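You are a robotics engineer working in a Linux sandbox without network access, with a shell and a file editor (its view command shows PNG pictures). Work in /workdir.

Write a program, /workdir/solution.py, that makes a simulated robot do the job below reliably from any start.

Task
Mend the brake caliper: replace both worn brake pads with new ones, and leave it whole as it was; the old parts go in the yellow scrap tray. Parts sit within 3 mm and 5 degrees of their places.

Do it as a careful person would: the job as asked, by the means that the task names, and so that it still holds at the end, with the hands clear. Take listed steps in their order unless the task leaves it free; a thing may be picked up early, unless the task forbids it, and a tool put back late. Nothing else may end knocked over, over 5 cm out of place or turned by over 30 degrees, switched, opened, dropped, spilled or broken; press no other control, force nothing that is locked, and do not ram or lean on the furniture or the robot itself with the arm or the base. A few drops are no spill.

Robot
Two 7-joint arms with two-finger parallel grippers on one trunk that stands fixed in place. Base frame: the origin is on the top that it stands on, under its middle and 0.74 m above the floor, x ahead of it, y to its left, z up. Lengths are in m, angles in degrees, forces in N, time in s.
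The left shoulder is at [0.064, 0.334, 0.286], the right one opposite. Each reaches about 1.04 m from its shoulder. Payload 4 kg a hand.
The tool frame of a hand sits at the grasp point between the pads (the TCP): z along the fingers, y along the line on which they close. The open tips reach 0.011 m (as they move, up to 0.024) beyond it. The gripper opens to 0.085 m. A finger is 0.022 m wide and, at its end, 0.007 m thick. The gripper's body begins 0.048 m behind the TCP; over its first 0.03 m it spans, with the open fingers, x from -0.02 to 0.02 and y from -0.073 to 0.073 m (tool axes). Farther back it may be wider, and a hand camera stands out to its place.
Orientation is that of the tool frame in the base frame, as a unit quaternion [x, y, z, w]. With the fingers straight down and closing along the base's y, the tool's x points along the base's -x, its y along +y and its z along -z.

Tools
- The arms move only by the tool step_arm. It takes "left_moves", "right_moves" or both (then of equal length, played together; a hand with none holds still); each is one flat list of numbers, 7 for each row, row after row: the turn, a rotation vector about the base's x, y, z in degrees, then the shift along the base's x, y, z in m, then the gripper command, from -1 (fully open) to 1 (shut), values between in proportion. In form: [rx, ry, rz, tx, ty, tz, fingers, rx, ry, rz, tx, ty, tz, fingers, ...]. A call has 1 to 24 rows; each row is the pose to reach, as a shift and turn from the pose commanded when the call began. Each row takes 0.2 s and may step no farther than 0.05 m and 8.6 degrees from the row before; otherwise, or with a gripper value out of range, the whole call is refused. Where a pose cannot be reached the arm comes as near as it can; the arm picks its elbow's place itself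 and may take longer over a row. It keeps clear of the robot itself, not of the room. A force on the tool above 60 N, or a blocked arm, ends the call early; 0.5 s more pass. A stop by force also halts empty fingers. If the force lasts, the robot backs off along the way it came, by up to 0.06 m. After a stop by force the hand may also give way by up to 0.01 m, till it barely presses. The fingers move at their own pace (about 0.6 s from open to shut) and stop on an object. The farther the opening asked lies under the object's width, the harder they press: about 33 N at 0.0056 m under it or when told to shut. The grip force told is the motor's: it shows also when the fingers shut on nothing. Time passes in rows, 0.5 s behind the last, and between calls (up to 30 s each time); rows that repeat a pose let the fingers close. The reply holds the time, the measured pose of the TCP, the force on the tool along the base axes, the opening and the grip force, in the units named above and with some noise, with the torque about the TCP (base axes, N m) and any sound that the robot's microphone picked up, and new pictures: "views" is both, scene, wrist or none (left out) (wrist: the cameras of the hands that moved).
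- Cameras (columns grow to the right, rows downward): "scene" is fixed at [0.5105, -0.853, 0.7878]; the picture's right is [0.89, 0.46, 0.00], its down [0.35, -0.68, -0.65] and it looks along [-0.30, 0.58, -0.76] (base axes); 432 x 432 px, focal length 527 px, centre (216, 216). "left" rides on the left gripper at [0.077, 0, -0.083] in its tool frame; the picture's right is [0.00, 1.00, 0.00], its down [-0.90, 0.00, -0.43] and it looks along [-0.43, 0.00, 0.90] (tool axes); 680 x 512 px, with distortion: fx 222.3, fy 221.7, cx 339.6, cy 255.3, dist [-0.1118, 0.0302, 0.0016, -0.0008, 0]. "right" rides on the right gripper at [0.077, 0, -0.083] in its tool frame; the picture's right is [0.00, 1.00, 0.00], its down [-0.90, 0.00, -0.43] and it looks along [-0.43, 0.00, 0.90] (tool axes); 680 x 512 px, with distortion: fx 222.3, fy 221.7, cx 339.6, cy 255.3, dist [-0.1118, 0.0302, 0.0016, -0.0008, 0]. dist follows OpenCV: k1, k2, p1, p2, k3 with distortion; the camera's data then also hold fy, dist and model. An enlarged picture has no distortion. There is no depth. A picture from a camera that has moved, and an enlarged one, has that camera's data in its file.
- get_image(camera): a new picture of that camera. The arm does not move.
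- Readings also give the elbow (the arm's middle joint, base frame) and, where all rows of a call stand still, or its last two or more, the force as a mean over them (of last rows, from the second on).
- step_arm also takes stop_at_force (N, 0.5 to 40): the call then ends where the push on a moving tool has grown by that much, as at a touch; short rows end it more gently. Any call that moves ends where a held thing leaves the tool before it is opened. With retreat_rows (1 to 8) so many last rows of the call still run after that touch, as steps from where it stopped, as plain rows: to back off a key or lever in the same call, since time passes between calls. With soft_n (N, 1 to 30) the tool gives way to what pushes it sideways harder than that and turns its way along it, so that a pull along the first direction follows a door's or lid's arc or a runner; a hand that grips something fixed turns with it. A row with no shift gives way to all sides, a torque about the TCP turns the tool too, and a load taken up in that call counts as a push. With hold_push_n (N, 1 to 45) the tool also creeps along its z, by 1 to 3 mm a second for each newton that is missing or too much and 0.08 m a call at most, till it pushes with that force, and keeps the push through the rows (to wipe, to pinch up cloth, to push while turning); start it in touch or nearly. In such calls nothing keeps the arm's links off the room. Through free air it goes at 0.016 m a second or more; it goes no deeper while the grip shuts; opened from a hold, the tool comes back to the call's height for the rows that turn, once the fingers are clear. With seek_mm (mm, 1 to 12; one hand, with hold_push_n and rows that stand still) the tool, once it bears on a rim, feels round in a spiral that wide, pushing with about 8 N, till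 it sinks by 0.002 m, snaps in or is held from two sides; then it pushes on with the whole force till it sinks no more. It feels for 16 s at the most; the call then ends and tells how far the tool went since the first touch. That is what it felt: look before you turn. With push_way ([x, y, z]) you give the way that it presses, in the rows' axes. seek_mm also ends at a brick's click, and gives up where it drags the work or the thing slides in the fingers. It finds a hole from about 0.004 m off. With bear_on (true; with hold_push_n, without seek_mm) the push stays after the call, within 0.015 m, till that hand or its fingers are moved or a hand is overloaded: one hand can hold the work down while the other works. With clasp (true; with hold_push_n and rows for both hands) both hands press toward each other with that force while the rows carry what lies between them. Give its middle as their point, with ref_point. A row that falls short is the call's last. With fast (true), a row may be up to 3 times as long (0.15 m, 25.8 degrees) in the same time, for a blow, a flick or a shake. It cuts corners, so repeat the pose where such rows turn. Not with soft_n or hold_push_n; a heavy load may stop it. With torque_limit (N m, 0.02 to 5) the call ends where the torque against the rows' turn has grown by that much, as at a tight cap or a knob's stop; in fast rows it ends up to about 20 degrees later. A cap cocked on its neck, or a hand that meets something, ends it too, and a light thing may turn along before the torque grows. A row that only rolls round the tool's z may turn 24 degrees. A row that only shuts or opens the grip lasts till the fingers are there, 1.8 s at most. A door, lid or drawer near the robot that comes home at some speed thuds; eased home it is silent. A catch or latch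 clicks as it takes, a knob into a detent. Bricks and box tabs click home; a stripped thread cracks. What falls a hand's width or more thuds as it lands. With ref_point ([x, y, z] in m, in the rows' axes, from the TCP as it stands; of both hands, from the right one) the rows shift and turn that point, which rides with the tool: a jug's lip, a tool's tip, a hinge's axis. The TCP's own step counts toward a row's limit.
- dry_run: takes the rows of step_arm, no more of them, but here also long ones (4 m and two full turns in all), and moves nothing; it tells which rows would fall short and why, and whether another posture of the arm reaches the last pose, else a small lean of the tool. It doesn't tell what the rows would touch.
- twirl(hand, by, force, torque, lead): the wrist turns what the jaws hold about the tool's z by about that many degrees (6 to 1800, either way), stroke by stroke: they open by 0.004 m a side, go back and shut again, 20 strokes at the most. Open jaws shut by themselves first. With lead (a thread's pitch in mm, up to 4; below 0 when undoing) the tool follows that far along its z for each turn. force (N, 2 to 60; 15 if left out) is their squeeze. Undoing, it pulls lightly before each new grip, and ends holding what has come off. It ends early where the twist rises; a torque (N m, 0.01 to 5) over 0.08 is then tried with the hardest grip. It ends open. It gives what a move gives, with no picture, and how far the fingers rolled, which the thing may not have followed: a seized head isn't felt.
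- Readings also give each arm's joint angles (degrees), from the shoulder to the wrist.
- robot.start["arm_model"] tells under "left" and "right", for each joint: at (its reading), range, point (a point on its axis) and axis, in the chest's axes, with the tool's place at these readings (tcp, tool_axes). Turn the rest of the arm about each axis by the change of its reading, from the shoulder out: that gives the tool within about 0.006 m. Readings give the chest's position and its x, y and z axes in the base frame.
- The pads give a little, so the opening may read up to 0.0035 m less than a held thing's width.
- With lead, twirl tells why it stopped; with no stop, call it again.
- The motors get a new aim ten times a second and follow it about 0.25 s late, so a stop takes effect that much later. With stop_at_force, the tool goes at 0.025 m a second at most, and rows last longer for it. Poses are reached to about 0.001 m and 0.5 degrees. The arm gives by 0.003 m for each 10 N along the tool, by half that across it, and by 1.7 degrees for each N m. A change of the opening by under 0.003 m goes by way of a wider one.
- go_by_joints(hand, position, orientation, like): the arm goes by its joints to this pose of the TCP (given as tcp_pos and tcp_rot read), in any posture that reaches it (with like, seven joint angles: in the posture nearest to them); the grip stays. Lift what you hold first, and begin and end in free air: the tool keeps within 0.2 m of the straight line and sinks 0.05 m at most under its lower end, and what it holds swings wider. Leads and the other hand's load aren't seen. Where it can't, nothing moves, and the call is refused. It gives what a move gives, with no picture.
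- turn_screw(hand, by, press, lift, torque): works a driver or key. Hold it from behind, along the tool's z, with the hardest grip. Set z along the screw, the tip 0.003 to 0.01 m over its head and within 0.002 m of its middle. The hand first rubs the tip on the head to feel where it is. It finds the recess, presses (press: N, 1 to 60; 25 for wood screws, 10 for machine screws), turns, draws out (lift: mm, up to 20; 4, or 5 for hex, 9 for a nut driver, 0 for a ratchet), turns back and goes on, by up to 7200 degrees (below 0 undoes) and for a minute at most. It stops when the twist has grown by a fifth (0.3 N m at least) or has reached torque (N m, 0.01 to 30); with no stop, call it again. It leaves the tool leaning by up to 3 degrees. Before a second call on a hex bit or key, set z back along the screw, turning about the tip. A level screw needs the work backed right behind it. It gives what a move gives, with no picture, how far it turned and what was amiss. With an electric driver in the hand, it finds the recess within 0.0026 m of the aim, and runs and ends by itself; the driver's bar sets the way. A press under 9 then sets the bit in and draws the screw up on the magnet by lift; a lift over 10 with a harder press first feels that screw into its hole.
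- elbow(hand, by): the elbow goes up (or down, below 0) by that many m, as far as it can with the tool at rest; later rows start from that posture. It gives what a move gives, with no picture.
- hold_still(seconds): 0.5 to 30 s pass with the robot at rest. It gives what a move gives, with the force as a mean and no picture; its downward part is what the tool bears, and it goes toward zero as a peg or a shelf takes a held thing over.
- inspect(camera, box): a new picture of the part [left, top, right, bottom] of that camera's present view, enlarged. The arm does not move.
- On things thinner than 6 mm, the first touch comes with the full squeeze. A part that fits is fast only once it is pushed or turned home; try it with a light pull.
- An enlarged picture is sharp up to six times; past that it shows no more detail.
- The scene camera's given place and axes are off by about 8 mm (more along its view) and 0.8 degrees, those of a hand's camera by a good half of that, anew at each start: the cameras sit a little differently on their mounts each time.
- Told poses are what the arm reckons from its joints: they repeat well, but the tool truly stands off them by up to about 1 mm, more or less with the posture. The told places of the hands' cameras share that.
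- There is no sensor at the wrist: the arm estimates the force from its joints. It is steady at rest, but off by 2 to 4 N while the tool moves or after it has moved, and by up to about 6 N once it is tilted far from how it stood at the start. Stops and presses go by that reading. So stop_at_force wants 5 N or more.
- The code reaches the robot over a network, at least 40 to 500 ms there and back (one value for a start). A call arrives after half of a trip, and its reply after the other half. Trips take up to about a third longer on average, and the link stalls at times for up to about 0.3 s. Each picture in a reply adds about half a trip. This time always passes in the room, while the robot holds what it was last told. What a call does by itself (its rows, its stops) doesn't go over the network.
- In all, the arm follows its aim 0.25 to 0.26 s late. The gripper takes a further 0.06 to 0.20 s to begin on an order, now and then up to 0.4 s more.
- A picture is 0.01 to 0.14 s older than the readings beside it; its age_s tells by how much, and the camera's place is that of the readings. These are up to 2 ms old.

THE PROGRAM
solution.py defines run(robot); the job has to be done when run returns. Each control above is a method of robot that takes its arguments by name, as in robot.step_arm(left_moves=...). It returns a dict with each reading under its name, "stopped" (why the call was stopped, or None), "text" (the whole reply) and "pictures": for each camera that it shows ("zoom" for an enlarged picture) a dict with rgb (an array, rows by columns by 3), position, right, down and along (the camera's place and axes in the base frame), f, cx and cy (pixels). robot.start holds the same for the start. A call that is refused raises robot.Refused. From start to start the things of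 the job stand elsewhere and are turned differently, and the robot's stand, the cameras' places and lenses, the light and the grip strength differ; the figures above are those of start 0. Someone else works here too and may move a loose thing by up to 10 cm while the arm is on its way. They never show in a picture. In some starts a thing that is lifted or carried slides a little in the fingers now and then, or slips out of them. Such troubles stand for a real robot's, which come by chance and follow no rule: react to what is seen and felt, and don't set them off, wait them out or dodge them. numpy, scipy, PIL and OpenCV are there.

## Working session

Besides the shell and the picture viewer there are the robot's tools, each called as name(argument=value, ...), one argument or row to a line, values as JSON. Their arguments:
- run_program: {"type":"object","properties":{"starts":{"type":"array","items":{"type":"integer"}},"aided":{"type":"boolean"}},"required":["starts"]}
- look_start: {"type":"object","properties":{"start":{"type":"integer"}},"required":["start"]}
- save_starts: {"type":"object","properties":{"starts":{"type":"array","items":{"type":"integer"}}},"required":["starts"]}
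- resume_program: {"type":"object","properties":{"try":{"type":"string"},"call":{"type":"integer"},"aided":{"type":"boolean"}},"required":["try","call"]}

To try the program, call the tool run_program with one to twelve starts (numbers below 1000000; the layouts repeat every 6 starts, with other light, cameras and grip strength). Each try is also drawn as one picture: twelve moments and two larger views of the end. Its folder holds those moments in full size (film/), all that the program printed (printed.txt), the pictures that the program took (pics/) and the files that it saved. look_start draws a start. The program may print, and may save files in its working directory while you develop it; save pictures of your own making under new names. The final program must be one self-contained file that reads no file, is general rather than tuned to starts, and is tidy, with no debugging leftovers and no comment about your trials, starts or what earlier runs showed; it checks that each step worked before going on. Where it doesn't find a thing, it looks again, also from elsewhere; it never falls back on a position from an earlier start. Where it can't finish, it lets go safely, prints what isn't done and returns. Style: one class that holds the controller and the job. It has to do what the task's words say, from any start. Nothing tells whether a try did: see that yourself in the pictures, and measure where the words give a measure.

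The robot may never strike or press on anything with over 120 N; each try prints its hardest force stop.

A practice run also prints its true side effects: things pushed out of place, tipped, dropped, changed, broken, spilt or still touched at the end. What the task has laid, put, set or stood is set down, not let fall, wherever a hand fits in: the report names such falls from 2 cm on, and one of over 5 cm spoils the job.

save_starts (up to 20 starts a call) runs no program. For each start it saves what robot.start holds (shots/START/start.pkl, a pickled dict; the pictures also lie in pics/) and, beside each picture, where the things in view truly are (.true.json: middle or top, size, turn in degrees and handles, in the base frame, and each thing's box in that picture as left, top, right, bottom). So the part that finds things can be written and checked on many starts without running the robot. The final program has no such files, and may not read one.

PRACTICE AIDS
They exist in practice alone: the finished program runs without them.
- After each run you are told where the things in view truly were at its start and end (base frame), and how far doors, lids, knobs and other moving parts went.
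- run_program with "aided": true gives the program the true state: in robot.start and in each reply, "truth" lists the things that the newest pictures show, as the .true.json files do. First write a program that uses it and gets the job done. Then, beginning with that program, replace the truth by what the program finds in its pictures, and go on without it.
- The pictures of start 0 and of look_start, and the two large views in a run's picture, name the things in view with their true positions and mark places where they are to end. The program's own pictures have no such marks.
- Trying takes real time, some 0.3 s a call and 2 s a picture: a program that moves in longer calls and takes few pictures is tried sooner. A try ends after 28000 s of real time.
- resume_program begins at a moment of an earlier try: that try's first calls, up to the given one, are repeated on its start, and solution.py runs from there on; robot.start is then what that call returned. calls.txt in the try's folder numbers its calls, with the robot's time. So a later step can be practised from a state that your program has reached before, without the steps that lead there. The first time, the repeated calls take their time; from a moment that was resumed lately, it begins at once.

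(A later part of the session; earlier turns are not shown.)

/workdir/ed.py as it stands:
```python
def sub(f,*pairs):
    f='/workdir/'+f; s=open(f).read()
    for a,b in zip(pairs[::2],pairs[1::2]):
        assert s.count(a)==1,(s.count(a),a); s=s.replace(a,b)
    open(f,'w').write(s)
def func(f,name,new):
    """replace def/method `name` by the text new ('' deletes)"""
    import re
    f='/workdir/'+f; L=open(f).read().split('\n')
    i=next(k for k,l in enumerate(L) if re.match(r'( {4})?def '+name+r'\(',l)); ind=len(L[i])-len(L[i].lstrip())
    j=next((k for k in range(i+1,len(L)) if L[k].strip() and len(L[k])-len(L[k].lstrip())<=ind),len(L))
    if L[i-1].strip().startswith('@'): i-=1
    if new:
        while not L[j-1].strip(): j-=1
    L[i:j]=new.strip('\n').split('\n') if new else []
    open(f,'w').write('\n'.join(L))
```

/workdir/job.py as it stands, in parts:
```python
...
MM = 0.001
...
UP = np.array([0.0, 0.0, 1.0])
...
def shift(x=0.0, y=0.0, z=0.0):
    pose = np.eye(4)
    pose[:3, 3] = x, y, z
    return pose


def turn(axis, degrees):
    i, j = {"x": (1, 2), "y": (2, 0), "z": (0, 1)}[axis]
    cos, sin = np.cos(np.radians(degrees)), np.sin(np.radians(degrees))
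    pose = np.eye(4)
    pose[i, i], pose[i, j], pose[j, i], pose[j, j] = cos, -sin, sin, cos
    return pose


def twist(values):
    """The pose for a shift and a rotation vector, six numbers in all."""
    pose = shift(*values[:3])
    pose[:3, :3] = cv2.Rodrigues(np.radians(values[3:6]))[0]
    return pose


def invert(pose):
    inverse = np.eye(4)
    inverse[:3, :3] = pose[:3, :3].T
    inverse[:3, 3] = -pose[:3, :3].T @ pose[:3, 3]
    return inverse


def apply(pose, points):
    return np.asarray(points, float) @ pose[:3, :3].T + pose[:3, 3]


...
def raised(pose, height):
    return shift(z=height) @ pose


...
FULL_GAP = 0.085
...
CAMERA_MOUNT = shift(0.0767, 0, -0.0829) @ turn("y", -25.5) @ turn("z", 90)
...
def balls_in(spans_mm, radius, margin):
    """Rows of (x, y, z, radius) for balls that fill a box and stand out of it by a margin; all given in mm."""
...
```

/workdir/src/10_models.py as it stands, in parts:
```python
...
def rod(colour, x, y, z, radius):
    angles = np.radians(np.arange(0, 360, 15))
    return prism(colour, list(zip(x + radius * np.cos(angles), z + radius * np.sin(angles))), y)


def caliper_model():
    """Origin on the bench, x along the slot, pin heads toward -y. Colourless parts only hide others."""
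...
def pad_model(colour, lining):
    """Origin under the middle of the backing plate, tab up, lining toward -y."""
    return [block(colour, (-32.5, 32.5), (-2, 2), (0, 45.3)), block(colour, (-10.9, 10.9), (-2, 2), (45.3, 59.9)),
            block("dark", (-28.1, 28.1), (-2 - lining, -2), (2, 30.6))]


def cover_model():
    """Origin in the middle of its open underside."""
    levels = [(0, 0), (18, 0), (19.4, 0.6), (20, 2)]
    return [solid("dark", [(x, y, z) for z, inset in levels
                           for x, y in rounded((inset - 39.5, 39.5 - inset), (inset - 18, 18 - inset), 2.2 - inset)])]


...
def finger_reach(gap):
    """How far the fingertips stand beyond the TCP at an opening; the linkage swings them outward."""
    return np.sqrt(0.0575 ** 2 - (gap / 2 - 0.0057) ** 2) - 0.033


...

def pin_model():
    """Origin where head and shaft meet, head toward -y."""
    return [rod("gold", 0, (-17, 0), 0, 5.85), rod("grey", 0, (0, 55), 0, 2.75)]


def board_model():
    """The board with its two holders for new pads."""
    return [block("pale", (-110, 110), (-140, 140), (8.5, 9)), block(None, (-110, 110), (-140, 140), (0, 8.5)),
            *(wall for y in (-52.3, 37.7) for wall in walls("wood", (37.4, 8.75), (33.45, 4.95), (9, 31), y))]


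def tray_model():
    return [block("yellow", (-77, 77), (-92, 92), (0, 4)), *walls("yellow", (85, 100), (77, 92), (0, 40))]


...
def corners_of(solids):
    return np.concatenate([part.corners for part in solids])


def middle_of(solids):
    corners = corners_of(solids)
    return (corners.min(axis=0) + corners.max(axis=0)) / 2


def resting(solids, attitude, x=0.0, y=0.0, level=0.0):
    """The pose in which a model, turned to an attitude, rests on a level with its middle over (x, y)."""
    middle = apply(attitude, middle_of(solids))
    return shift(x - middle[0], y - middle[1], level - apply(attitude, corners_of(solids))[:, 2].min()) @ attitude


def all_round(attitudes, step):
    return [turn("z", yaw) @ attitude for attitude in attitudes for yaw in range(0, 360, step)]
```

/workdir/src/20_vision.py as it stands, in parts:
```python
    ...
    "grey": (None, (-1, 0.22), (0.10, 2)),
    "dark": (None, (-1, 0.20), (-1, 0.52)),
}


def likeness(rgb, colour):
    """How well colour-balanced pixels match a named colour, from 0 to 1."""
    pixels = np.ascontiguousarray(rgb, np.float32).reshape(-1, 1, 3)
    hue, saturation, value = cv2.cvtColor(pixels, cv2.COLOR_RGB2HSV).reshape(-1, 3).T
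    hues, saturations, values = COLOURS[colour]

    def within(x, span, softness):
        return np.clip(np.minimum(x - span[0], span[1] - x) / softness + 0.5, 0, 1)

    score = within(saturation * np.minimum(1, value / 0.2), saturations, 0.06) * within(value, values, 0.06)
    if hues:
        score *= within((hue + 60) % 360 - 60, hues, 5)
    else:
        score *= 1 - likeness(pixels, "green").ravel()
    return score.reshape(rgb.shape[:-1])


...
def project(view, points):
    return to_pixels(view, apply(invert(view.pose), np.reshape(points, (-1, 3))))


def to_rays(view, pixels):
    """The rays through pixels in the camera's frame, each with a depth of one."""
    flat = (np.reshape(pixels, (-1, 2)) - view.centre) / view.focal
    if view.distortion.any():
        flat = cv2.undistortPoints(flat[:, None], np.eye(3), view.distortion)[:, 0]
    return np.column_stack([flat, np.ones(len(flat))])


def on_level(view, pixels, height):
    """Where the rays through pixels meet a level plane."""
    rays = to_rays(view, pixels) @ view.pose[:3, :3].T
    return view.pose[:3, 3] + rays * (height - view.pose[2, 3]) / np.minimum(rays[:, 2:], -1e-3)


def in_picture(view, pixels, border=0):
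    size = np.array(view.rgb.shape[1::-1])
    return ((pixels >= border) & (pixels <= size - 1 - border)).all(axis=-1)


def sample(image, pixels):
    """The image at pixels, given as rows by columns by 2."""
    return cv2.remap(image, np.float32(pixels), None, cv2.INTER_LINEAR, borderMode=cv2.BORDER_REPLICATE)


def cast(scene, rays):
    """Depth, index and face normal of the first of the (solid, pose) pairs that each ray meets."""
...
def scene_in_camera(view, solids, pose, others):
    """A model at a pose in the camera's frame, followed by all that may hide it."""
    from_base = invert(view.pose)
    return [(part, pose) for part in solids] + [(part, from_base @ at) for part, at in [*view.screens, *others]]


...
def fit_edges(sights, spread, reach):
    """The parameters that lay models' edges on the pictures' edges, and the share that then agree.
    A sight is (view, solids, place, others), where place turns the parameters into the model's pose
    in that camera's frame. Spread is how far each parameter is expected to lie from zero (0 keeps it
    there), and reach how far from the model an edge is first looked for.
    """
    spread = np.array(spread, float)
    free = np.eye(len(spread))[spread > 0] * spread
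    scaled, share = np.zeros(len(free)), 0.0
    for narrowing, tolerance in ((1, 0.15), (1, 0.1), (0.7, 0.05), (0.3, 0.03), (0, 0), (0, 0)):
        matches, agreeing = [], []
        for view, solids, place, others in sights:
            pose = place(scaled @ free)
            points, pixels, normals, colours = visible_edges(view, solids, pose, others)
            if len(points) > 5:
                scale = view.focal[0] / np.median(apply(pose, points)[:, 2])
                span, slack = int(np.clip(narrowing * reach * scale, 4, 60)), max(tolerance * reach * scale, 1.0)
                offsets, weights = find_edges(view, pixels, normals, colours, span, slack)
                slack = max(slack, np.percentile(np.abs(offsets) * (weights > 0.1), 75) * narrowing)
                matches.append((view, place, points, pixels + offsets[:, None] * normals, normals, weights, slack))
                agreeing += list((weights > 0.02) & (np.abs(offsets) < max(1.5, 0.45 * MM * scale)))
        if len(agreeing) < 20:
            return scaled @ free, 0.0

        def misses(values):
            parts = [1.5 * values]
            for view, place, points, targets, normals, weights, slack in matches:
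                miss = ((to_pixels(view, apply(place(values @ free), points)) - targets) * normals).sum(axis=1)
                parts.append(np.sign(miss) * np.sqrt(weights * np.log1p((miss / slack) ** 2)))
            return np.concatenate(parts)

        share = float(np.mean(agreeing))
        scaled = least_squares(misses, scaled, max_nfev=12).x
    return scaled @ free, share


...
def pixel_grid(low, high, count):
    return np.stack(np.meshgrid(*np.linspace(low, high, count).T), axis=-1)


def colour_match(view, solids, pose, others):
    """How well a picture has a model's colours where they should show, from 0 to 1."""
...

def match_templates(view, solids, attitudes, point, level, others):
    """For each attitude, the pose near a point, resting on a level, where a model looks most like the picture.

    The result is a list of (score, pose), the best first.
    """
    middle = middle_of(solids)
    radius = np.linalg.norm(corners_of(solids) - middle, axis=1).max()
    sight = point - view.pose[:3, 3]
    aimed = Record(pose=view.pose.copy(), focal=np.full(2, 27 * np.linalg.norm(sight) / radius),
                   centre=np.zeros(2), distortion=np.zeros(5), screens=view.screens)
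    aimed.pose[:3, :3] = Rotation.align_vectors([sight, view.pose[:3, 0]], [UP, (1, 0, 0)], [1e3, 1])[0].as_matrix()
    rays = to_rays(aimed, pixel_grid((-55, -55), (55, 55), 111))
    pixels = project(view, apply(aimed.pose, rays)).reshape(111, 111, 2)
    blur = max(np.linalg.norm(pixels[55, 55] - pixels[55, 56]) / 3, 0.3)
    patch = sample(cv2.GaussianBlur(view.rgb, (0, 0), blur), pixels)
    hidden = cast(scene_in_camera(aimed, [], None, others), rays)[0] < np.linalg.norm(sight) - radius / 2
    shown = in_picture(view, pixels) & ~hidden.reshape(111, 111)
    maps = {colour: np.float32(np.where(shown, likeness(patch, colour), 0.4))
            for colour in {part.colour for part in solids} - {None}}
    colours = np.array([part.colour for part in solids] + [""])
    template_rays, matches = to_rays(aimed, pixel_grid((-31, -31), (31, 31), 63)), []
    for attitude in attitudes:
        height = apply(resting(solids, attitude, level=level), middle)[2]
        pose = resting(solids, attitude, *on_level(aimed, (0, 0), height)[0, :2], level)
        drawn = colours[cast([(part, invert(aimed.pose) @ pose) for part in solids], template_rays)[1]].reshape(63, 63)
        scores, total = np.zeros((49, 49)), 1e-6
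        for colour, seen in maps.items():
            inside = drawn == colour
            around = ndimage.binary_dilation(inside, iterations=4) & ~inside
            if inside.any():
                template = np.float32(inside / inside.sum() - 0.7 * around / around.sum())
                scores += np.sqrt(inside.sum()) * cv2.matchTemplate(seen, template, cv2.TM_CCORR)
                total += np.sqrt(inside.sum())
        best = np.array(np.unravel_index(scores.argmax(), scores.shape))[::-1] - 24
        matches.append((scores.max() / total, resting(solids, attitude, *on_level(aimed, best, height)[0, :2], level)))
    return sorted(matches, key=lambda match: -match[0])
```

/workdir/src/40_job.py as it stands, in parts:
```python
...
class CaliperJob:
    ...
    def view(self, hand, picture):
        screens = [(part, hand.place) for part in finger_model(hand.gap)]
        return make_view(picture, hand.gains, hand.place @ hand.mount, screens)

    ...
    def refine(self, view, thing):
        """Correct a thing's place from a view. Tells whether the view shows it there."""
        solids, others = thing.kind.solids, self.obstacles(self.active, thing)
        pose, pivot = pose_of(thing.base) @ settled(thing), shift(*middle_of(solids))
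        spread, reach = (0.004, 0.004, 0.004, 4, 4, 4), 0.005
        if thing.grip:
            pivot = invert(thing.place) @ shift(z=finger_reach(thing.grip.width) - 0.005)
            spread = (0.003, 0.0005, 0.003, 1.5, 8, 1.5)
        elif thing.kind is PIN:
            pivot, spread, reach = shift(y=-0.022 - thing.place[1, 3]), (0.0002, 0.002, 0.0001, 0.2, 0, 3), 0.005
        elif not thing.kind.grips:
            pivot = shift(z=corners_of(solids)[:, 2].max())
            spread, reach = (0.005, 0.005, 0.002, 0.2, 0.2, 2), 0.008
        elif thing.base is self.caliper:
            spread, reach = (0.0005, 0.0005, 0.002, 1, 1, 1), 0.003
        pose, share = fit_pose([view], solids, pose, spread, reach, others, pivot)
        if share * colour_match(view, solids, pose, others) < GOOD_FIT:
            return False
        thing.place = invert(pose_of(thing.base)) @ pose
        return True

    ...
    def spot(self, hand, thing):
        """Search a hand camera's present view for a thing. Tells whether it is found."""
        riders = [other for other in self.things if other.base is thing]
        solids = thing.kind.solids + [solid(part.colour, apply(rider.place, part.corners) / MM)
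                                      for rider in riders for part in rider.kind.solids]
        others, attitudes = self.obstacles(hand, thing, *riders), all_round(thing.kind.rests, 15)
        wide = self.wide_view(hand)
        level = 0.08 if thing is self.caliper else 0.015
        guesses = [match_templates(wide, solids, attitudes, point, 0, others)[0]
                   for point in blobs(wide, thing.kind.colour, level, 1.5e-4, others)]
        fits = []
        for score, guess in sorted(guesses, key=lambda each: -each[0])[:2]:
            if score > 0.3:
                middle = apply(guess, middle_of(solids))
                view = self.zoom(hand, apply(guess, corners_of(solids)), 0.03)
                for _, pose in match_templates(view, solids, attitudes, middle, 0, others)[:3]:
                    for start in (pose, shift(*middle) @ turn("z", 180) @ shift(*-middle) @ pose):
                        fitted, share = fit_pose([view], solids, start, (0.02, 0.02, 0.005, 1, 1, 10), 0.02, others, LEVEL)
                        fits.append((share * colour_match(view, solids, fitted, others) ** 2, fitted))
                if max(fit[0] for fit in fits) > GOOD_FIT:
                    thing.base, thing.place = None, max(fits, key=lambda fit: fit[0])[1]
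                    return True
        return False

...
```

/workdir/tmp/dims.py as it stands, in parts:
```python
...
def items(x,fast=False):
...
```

View /workdir/tmp/m.png

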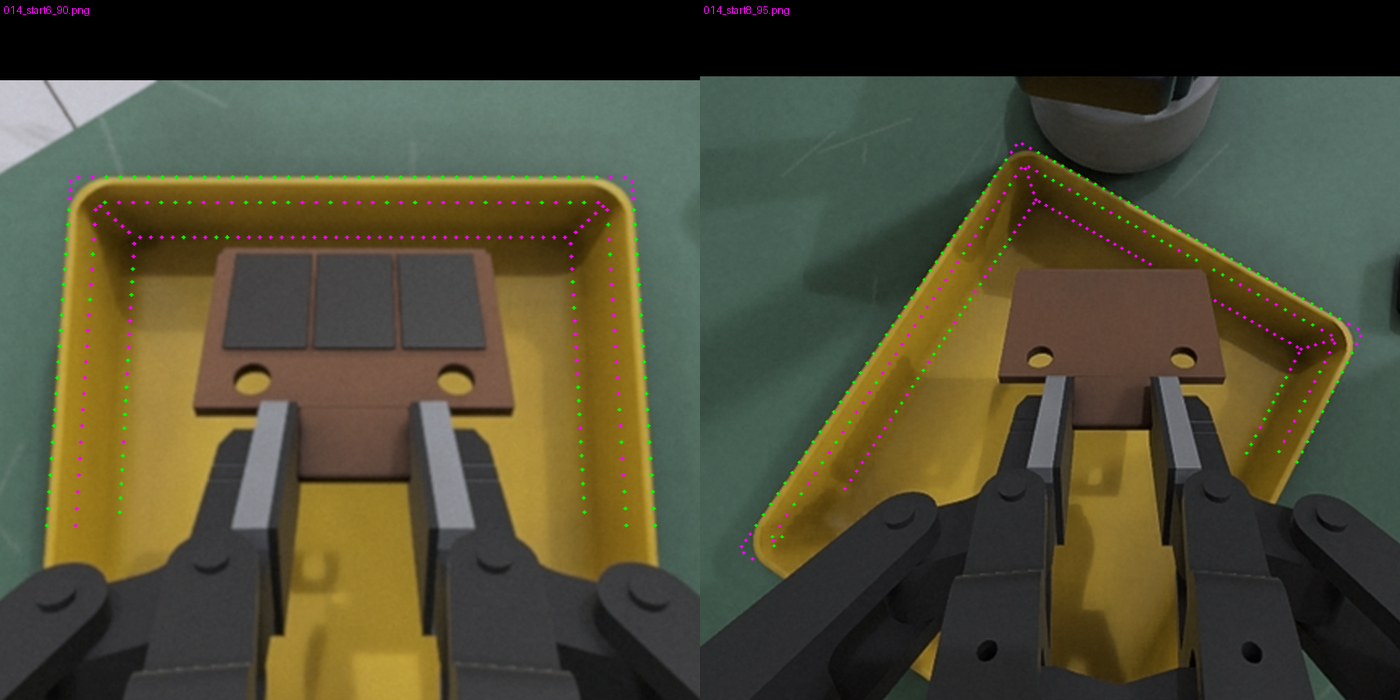

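```bash
cd /workdir && cp -r src tmp/src_v1 && python3 - <<'E'
from ed import *
import re
M,V,K,J='src/10_models.py','src/20_vision.py','src/30_kinds.py','src/40_job.py'
func(M,'pin_model','''
def pin_model():
    """Origin where head and shaft meet, head toward -y. The head's flat ends mirror what is around."""
    return [rod("mirror", 0, (-17, -16.5), 0, 5.4), rod("gold", 0, (-16.5, -0.2), 0, 5.8),
            rod("mirror", 0, (-0.2, 0), 0, 5.6), rod("grey", 0, (0, 55), 0, 2.75)]
''')
sub(V,'''    "dark": (None, (-1, 0.20), (-1, 0.52)),
''','''    "dark": (None, (-1, 0.20), (-1, 0.52)),
    "mirror": ((-99, 399), (-1, 2), (-1, 2)),
''',
'matches, agreeing = [], []','matches, agreeing, telling = [], [], []',
'''0.45 * MM * scale)))
''','''0.45 * MM * scale)))
                telling += list(np.where(colours[:, 0] == colours[:, 1], 0.2, 1))
''',
'share = float(np.mean(agreeing))','share = float(np.average(agreeing, weights=telling))')
func(V,'fit_pose','')
func(V,'blobs','''
def fit_pose(view, solids, pose, spread, reach, others, pivot):
    """Refine a model's pose, and rate from 0 to 1 how well the picture bears it out.

    Spread is given along and about the axes of the pivot, a frame on the model.
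    """
    to_pivot, back = invert(view.pose) @ pose @ pivot, invert(pivot)
    values, share = fit_edges([(view, solids, lambda each: to_pivot @ twist(each) @ back, others)], spread, reach)
    pose = pose @ pivot @ twist(values) @ back
    return Record(pose=pose, quality=share * np.sqrt(colour_match(view, solids, pose, others)))


def blobs(view, colour, others):
    """Patches of a colour that known things do not explain: the middle of each and the level under it."""
    rgb = cv2.blur(view.rgb, (3, 3))[::2, ::2]
    alike = likeness(rgb, colour)
    rows, columns = np.nonzero(alike > 0.5)
    if not len(rows):
        return []
    rays = to_rays(view, 2.0 * np.column_stack([columns, rows]))
    fall = np.maximum(-rays @ view.pose[2, :3], 1e-3)
    scene = scene_in_camera(view, [], None, others)
    depth, index, _ = cast(scene, rays)
    depth = np.minimum(depth, view.pose[2, 3] / fall)
    behind = np.array([part.colour or "mirror" for part, _ in scene] + ["green"])[index]
    behind[(index >= 0) & (index < len(view.screens))] = "mirror"
    explained = sum((behind == name) * likeness(rgb[rows, columns], name) for name in set(behind))
    mask = np.zeros(alike.shape, np.uint8)
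    mask[rows, columns] = (alike[rows, columns] > explained + 0.2) & (fall > 0.45 * np.linalg.norm(rays, axis=1))
    count, labels, _, centres = cv2.connectedComponentsWithStats(cv2.morphologyEx(mask, cv2.MORPH_OPEN, np.ones((2, 2))))
    labels, levels = labels[rows, columns], view.pose[2, 3] - depth * fall
    areas = np.bincount(labels, (2 * depth / view.focal[0]) ** 2, count)
    return [(2 * centres[i], np.percentile(levels[labels == i], 70))
            for i in np.argsort(-areas)[:16] if i and areas[i] > 1.2e-4]
''')
func(V,'match_templates','''
def match_templates(view, solids, attitudes, point, level, others):
    """For each attitude, the pose near a point, resting on a level, where a model looks most like the picture.

    The matches come with the best first.
    """
    middle, radius = middle_of(solids), radius_of(solids)
    sight = point - view.pose[:3, 3]
    aimed = Record(pose=view.pose.copy(), focal=np.full(2, 27 * np.linalg.norm(sight) / radius),
                   centre=np.zeros(2), distortion=np.zeros(5), screens=view.screens)
    aimed.pose[:3, :3] = Rotation.align_vectors([sight, view.pose[:3, 0]], [UP, (1, 0, 0)], [1e3, 1])[0].as_matrix()
    rays = to_rays(aimed, pixel_grid((-55, -55), (55, 55), 111))
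    pixels = project(view, apply(aimed.pose, rays)).reshape(111, 111, 2)
    blur = max(np.linalg.norm(pixels[55, 55] - pixels[55, 56]) / 3, 0.3)
    patch = sample(cv2.GaussianBlur(view.rgb, (0, 0), blur), pixels)
    hidden = cast(scene_in_camera(aimed, [], None, others), rays)[0] < np.linalg.norm(sight) - radius / 2
    shown = in_picture(view, pixels) & ~hidden.reshape(111, 111)
    maps = {colour: np.float32(np.where(shown, likeness(patch, colour), 0.4))
            for colour in {part.colour for part in solids} - {None, "mirror"}}
    colours, corners = np.array([part.colour or "" for part in solids] + [""]), corners_of(solids) - middle
    template_rays, matches = to_rays(aimed, pixel_grid((-33, -33), (33, 33), 67)), []
    for attitude in attitudes:
        height, centred = level - (corners @ attitude[2, :3]).min(), attitude @ shift(*-middle)
        in_camera = invert(aimed.pose) @ shift(*on_level(aimed, (0, 0), height)[0]) @ centred
        drawn = colours[cast([(part, in_camera) for part in solids], template_rays)[1]].reshape(67, 67)
        scores, total = np.zeros((45, 45)), 1e-6
        for colour, seen in maps.items():
            inside = np.float32(drawn == colour)
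            around = cv2.dilate(inside, RIM) - inside
            if inside.any() and around.any():
                template = inside / inside.sum() - 0.7 * around / around.sum()
                scores += np.sqrt(inside.sum()) * cv2.matchTemplate(seen, template, cv2.TM_CCORR)
                total += np.sqrt(inside.sum())
        best = np.array(np.unravel_index(scores.argmax(), scores.shape))[::-1] - 22
        matches.append(Record(pose=shift(*on_level(aimed, best, height)[0]) @ centred, quality=scores.max() / total))
    return best_first(matches)


def best_first(results):
    return sorted(results, key=lambda result: -result.quality)
''')
sub(V,'''

def likeness(''','''RIM = cv2.getStructuringElement(cv2.MORPH_ELLIPSE, (9, 9))


def likeness(''')
sub(M,'''def resting(''','''def radius_of(solids):
    return np.linalg.norm(corners_of(solids) - middle_of(solids), axis=1).max()


def resting(''')
E
cat > src/30_kinds.py <<'E'
# ------------------------------------------------------------------------------- kinds of things

LEVEL = np.eye(4)
ALONG_X, ALONG_Y, ALONG_Z = turn("z", 90), LEVEL, turn("x", 90)
FLAT = [turn("x", 90), turn("x", -90)]
ON_END = [turn("y", 90), turn("y", -90)]
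LEANING = [turn("x", side * tilt) @ turn("y", spin)
           for tilt, step in ((68, 90), (45, 45), (20, 45)) for side in (1, -1) for spin in range(0, 360, step)]


def grips(point_mm, closing, width_mm, contacts, cost=0.0, step=5):
    """Grips on a point of a thing from all round the line on which the fingers close.

    A contact tells where the point lies on the fingers' faces, in mm aside from their middle and
    back from their tips, and what that adds to the cost.
    """
    width = width_mm * MM
    frames = [shift(*np.multiply(point_mm, MM)) @ closing @ turn("y", lean) @ turn("z", side)
              for lean, side in product(range(0, 360, step), (0, 180))]
    return [Record(pose=frame @ shift(aside * MM, 0, depth * MM - finger_reach(width)), cost=cost + extra,
                   width=width, opening=min(width + 0.009, FULL_GAP))
            for frame, (aside, depth, extra) in product(frames, contacts)]


def pad_grips(lining):
    """Grips across the plate's edges, and pinches on its faces for a pad that stands awkwardly."""
    on_edge = [(0, 8, 0), (0, 6, 0.3), (0, 4, 0.8), (0, 1.2, 2),
               (7, 4, 1.5), (-7, 4, 1.5), (10.3, 0.8, 3), (-10.3, 0.8, 3)]
    found = [*grips((0, 0, 55), ALONG_X, 22, on_edge), *grips((0, 0, 32), ALONG_X, 65, on_edge, 1),
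             *grips((0, 0, 30), ALONG_Z, 60, on_edge[1:4], 2, 15)]
    for point, width in (((0, 0, 53), 4), ((25, 0, 39), 4), ((-25, 0, 39), 4), ((0, -lining / 2, 8), 4 + lining)):
        found += grips(point, ALONG_Y, width, [(0, 4, 0)], 3, 30)
    for grip in found:  # a pad that the hand's camera sees edge on is hard to measure
        grip.cost += 20 * max(0.04 - abs((grip.pose @ CAMERA_MOUNT)[1, 3]), 0)
    return found


def cover_grips():
    contacts = [(0, 7, 0), (0, 3, 0.4), (0, -1, 1), (7, 3, 1.2), (-7, 3, 1.2)]
    return [*grips((0, 0, 10), ALONG_Y, 36, contacts), *grips((0, 0, 10), ALONG_X, 79, contacts, 1),
            *(grip for x in (22, -22) for grip in grips((x, 0, 10), ALONG_Y, 36, contacts[:3], 1.5, 15))]


def pin_grips():
    """Grips from above on the head; the less of its length lies between the fingers, the more they cost."""
    found, axis = [], np.outer(np.arange(-16.5, 0), (0, MM, 0))
    for roll, y in product((0, 15, -15, 30, -30), range(-24, 1, 3)):
        for grip in grips((0, y, 0), turn("y", roll) @ ALONG_X, 11.4, [(0, 6.5, 0), (0, 4.5, 0.6)], abs(roll) / 15):
            x, _, z = apply(invert(grip.pose), axis).T
            length_mm = np.sum((np.abs(x) < 0.011) & (z < finger_reach(grip.width) - 0.004))
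            grip.cost += 0.12 * (17 - length_mm)
            if length_mm >= 7 and grip.pose[2, 2] < -0.3:
                found.append(grip)
    return found


def kind(name, solids, colour, rests=(LEVEL,), holds=()):
    """Rests are the attitudes in which such a thing can lie on a level."""
    corners = corners_of(solids) / MM
    balls = balls_in(zip(corners.min(axis=0), corners.max(axis=0)), 5, 0) if holds else None
    return Record(name=name, solids=solids, colour=colour, rests=rests, grips=holds, balls=balls)


CALIPER = kind("caliper", caliper_model(), "red")
BOARD = kind("pad board", board_model(), "wood")
TRAY = kind("scrap tray", tray_model(), "yellow")
COVER = kind("cover", cover_model(), "dark", [LEVEL, *FLAT, *ON_END, turn("x", 180)], cover_grips())
PIN = kind("pin", pin_model(), "gold", [LEVEL], pin_grips())
WORN_PAD = kind("worn pad", pad_model("brown", 1), "brown", FLAT, pad_grips(1))
NEW_PAD = kind("new pad", pad_model("teal", 5), "teal", FLAT, pad_grips(5))

COVER_SEATS = [shift(z=0.106) @ turn("z", yaw) for yaw in (0, 180)]
PIN_SEATS = [shift(x, -0.030, 0.098) for x in (-0.021, 0.021)]
PAD_SEATS = [turn("z", yaw) @ shift(0, 0.00925, 0.060) for yaw in (0, 180)]
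HOLDER_SEATS = [shift(y=y) @ turn("z", yaw) @ shift(0, 0.0024, 0.009) for yaw in (0, 180) for y in (-0.0523, 0.0377)]
PIN_TRAVEL = 0.0395  # frees both pads and leaves the pin resting in the front wall


def drawn_out(seat, length):
    """The place of a pin that is drawn out of its seat. Once it is clear of the pads it sags in the wall."""
    sag = np.interp(length, (0.012, 0.038, 0.046), (0, 4.2, 7))
    return seat @ shift(y=0.008) @ turn("x", sag) @ shift(y=-0.008 - length)


def seating(seat, cost=0.0, short=0.0):
    """A way to leave a part in its seat: where it is let go, perhaps a little short, and where it comes to rest."""
    return Record(place=raised(seat, short), rest=seat, cost=cost + 500 * short)


def layings(its_kind, rests, spot, level, cost=0.0):
    """Ways to leave a part on a spot. A pad may touch down with one edge and sink flat from there."""
    leans = (0,) if its_kind is COVER else (0, 30, -30, 45, -45)
    return [Record(place=resting(its_kind.solids, attitude @ turn("x", lean), *spot, level),
                   rest=resting(its_kind.solids, attitude, *spot, level), cost=cost + (lean / 30) ** 4)
            for attitude, lean in product(all_round(rests, 30), leans)]
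E
```

```text
(no output)
```

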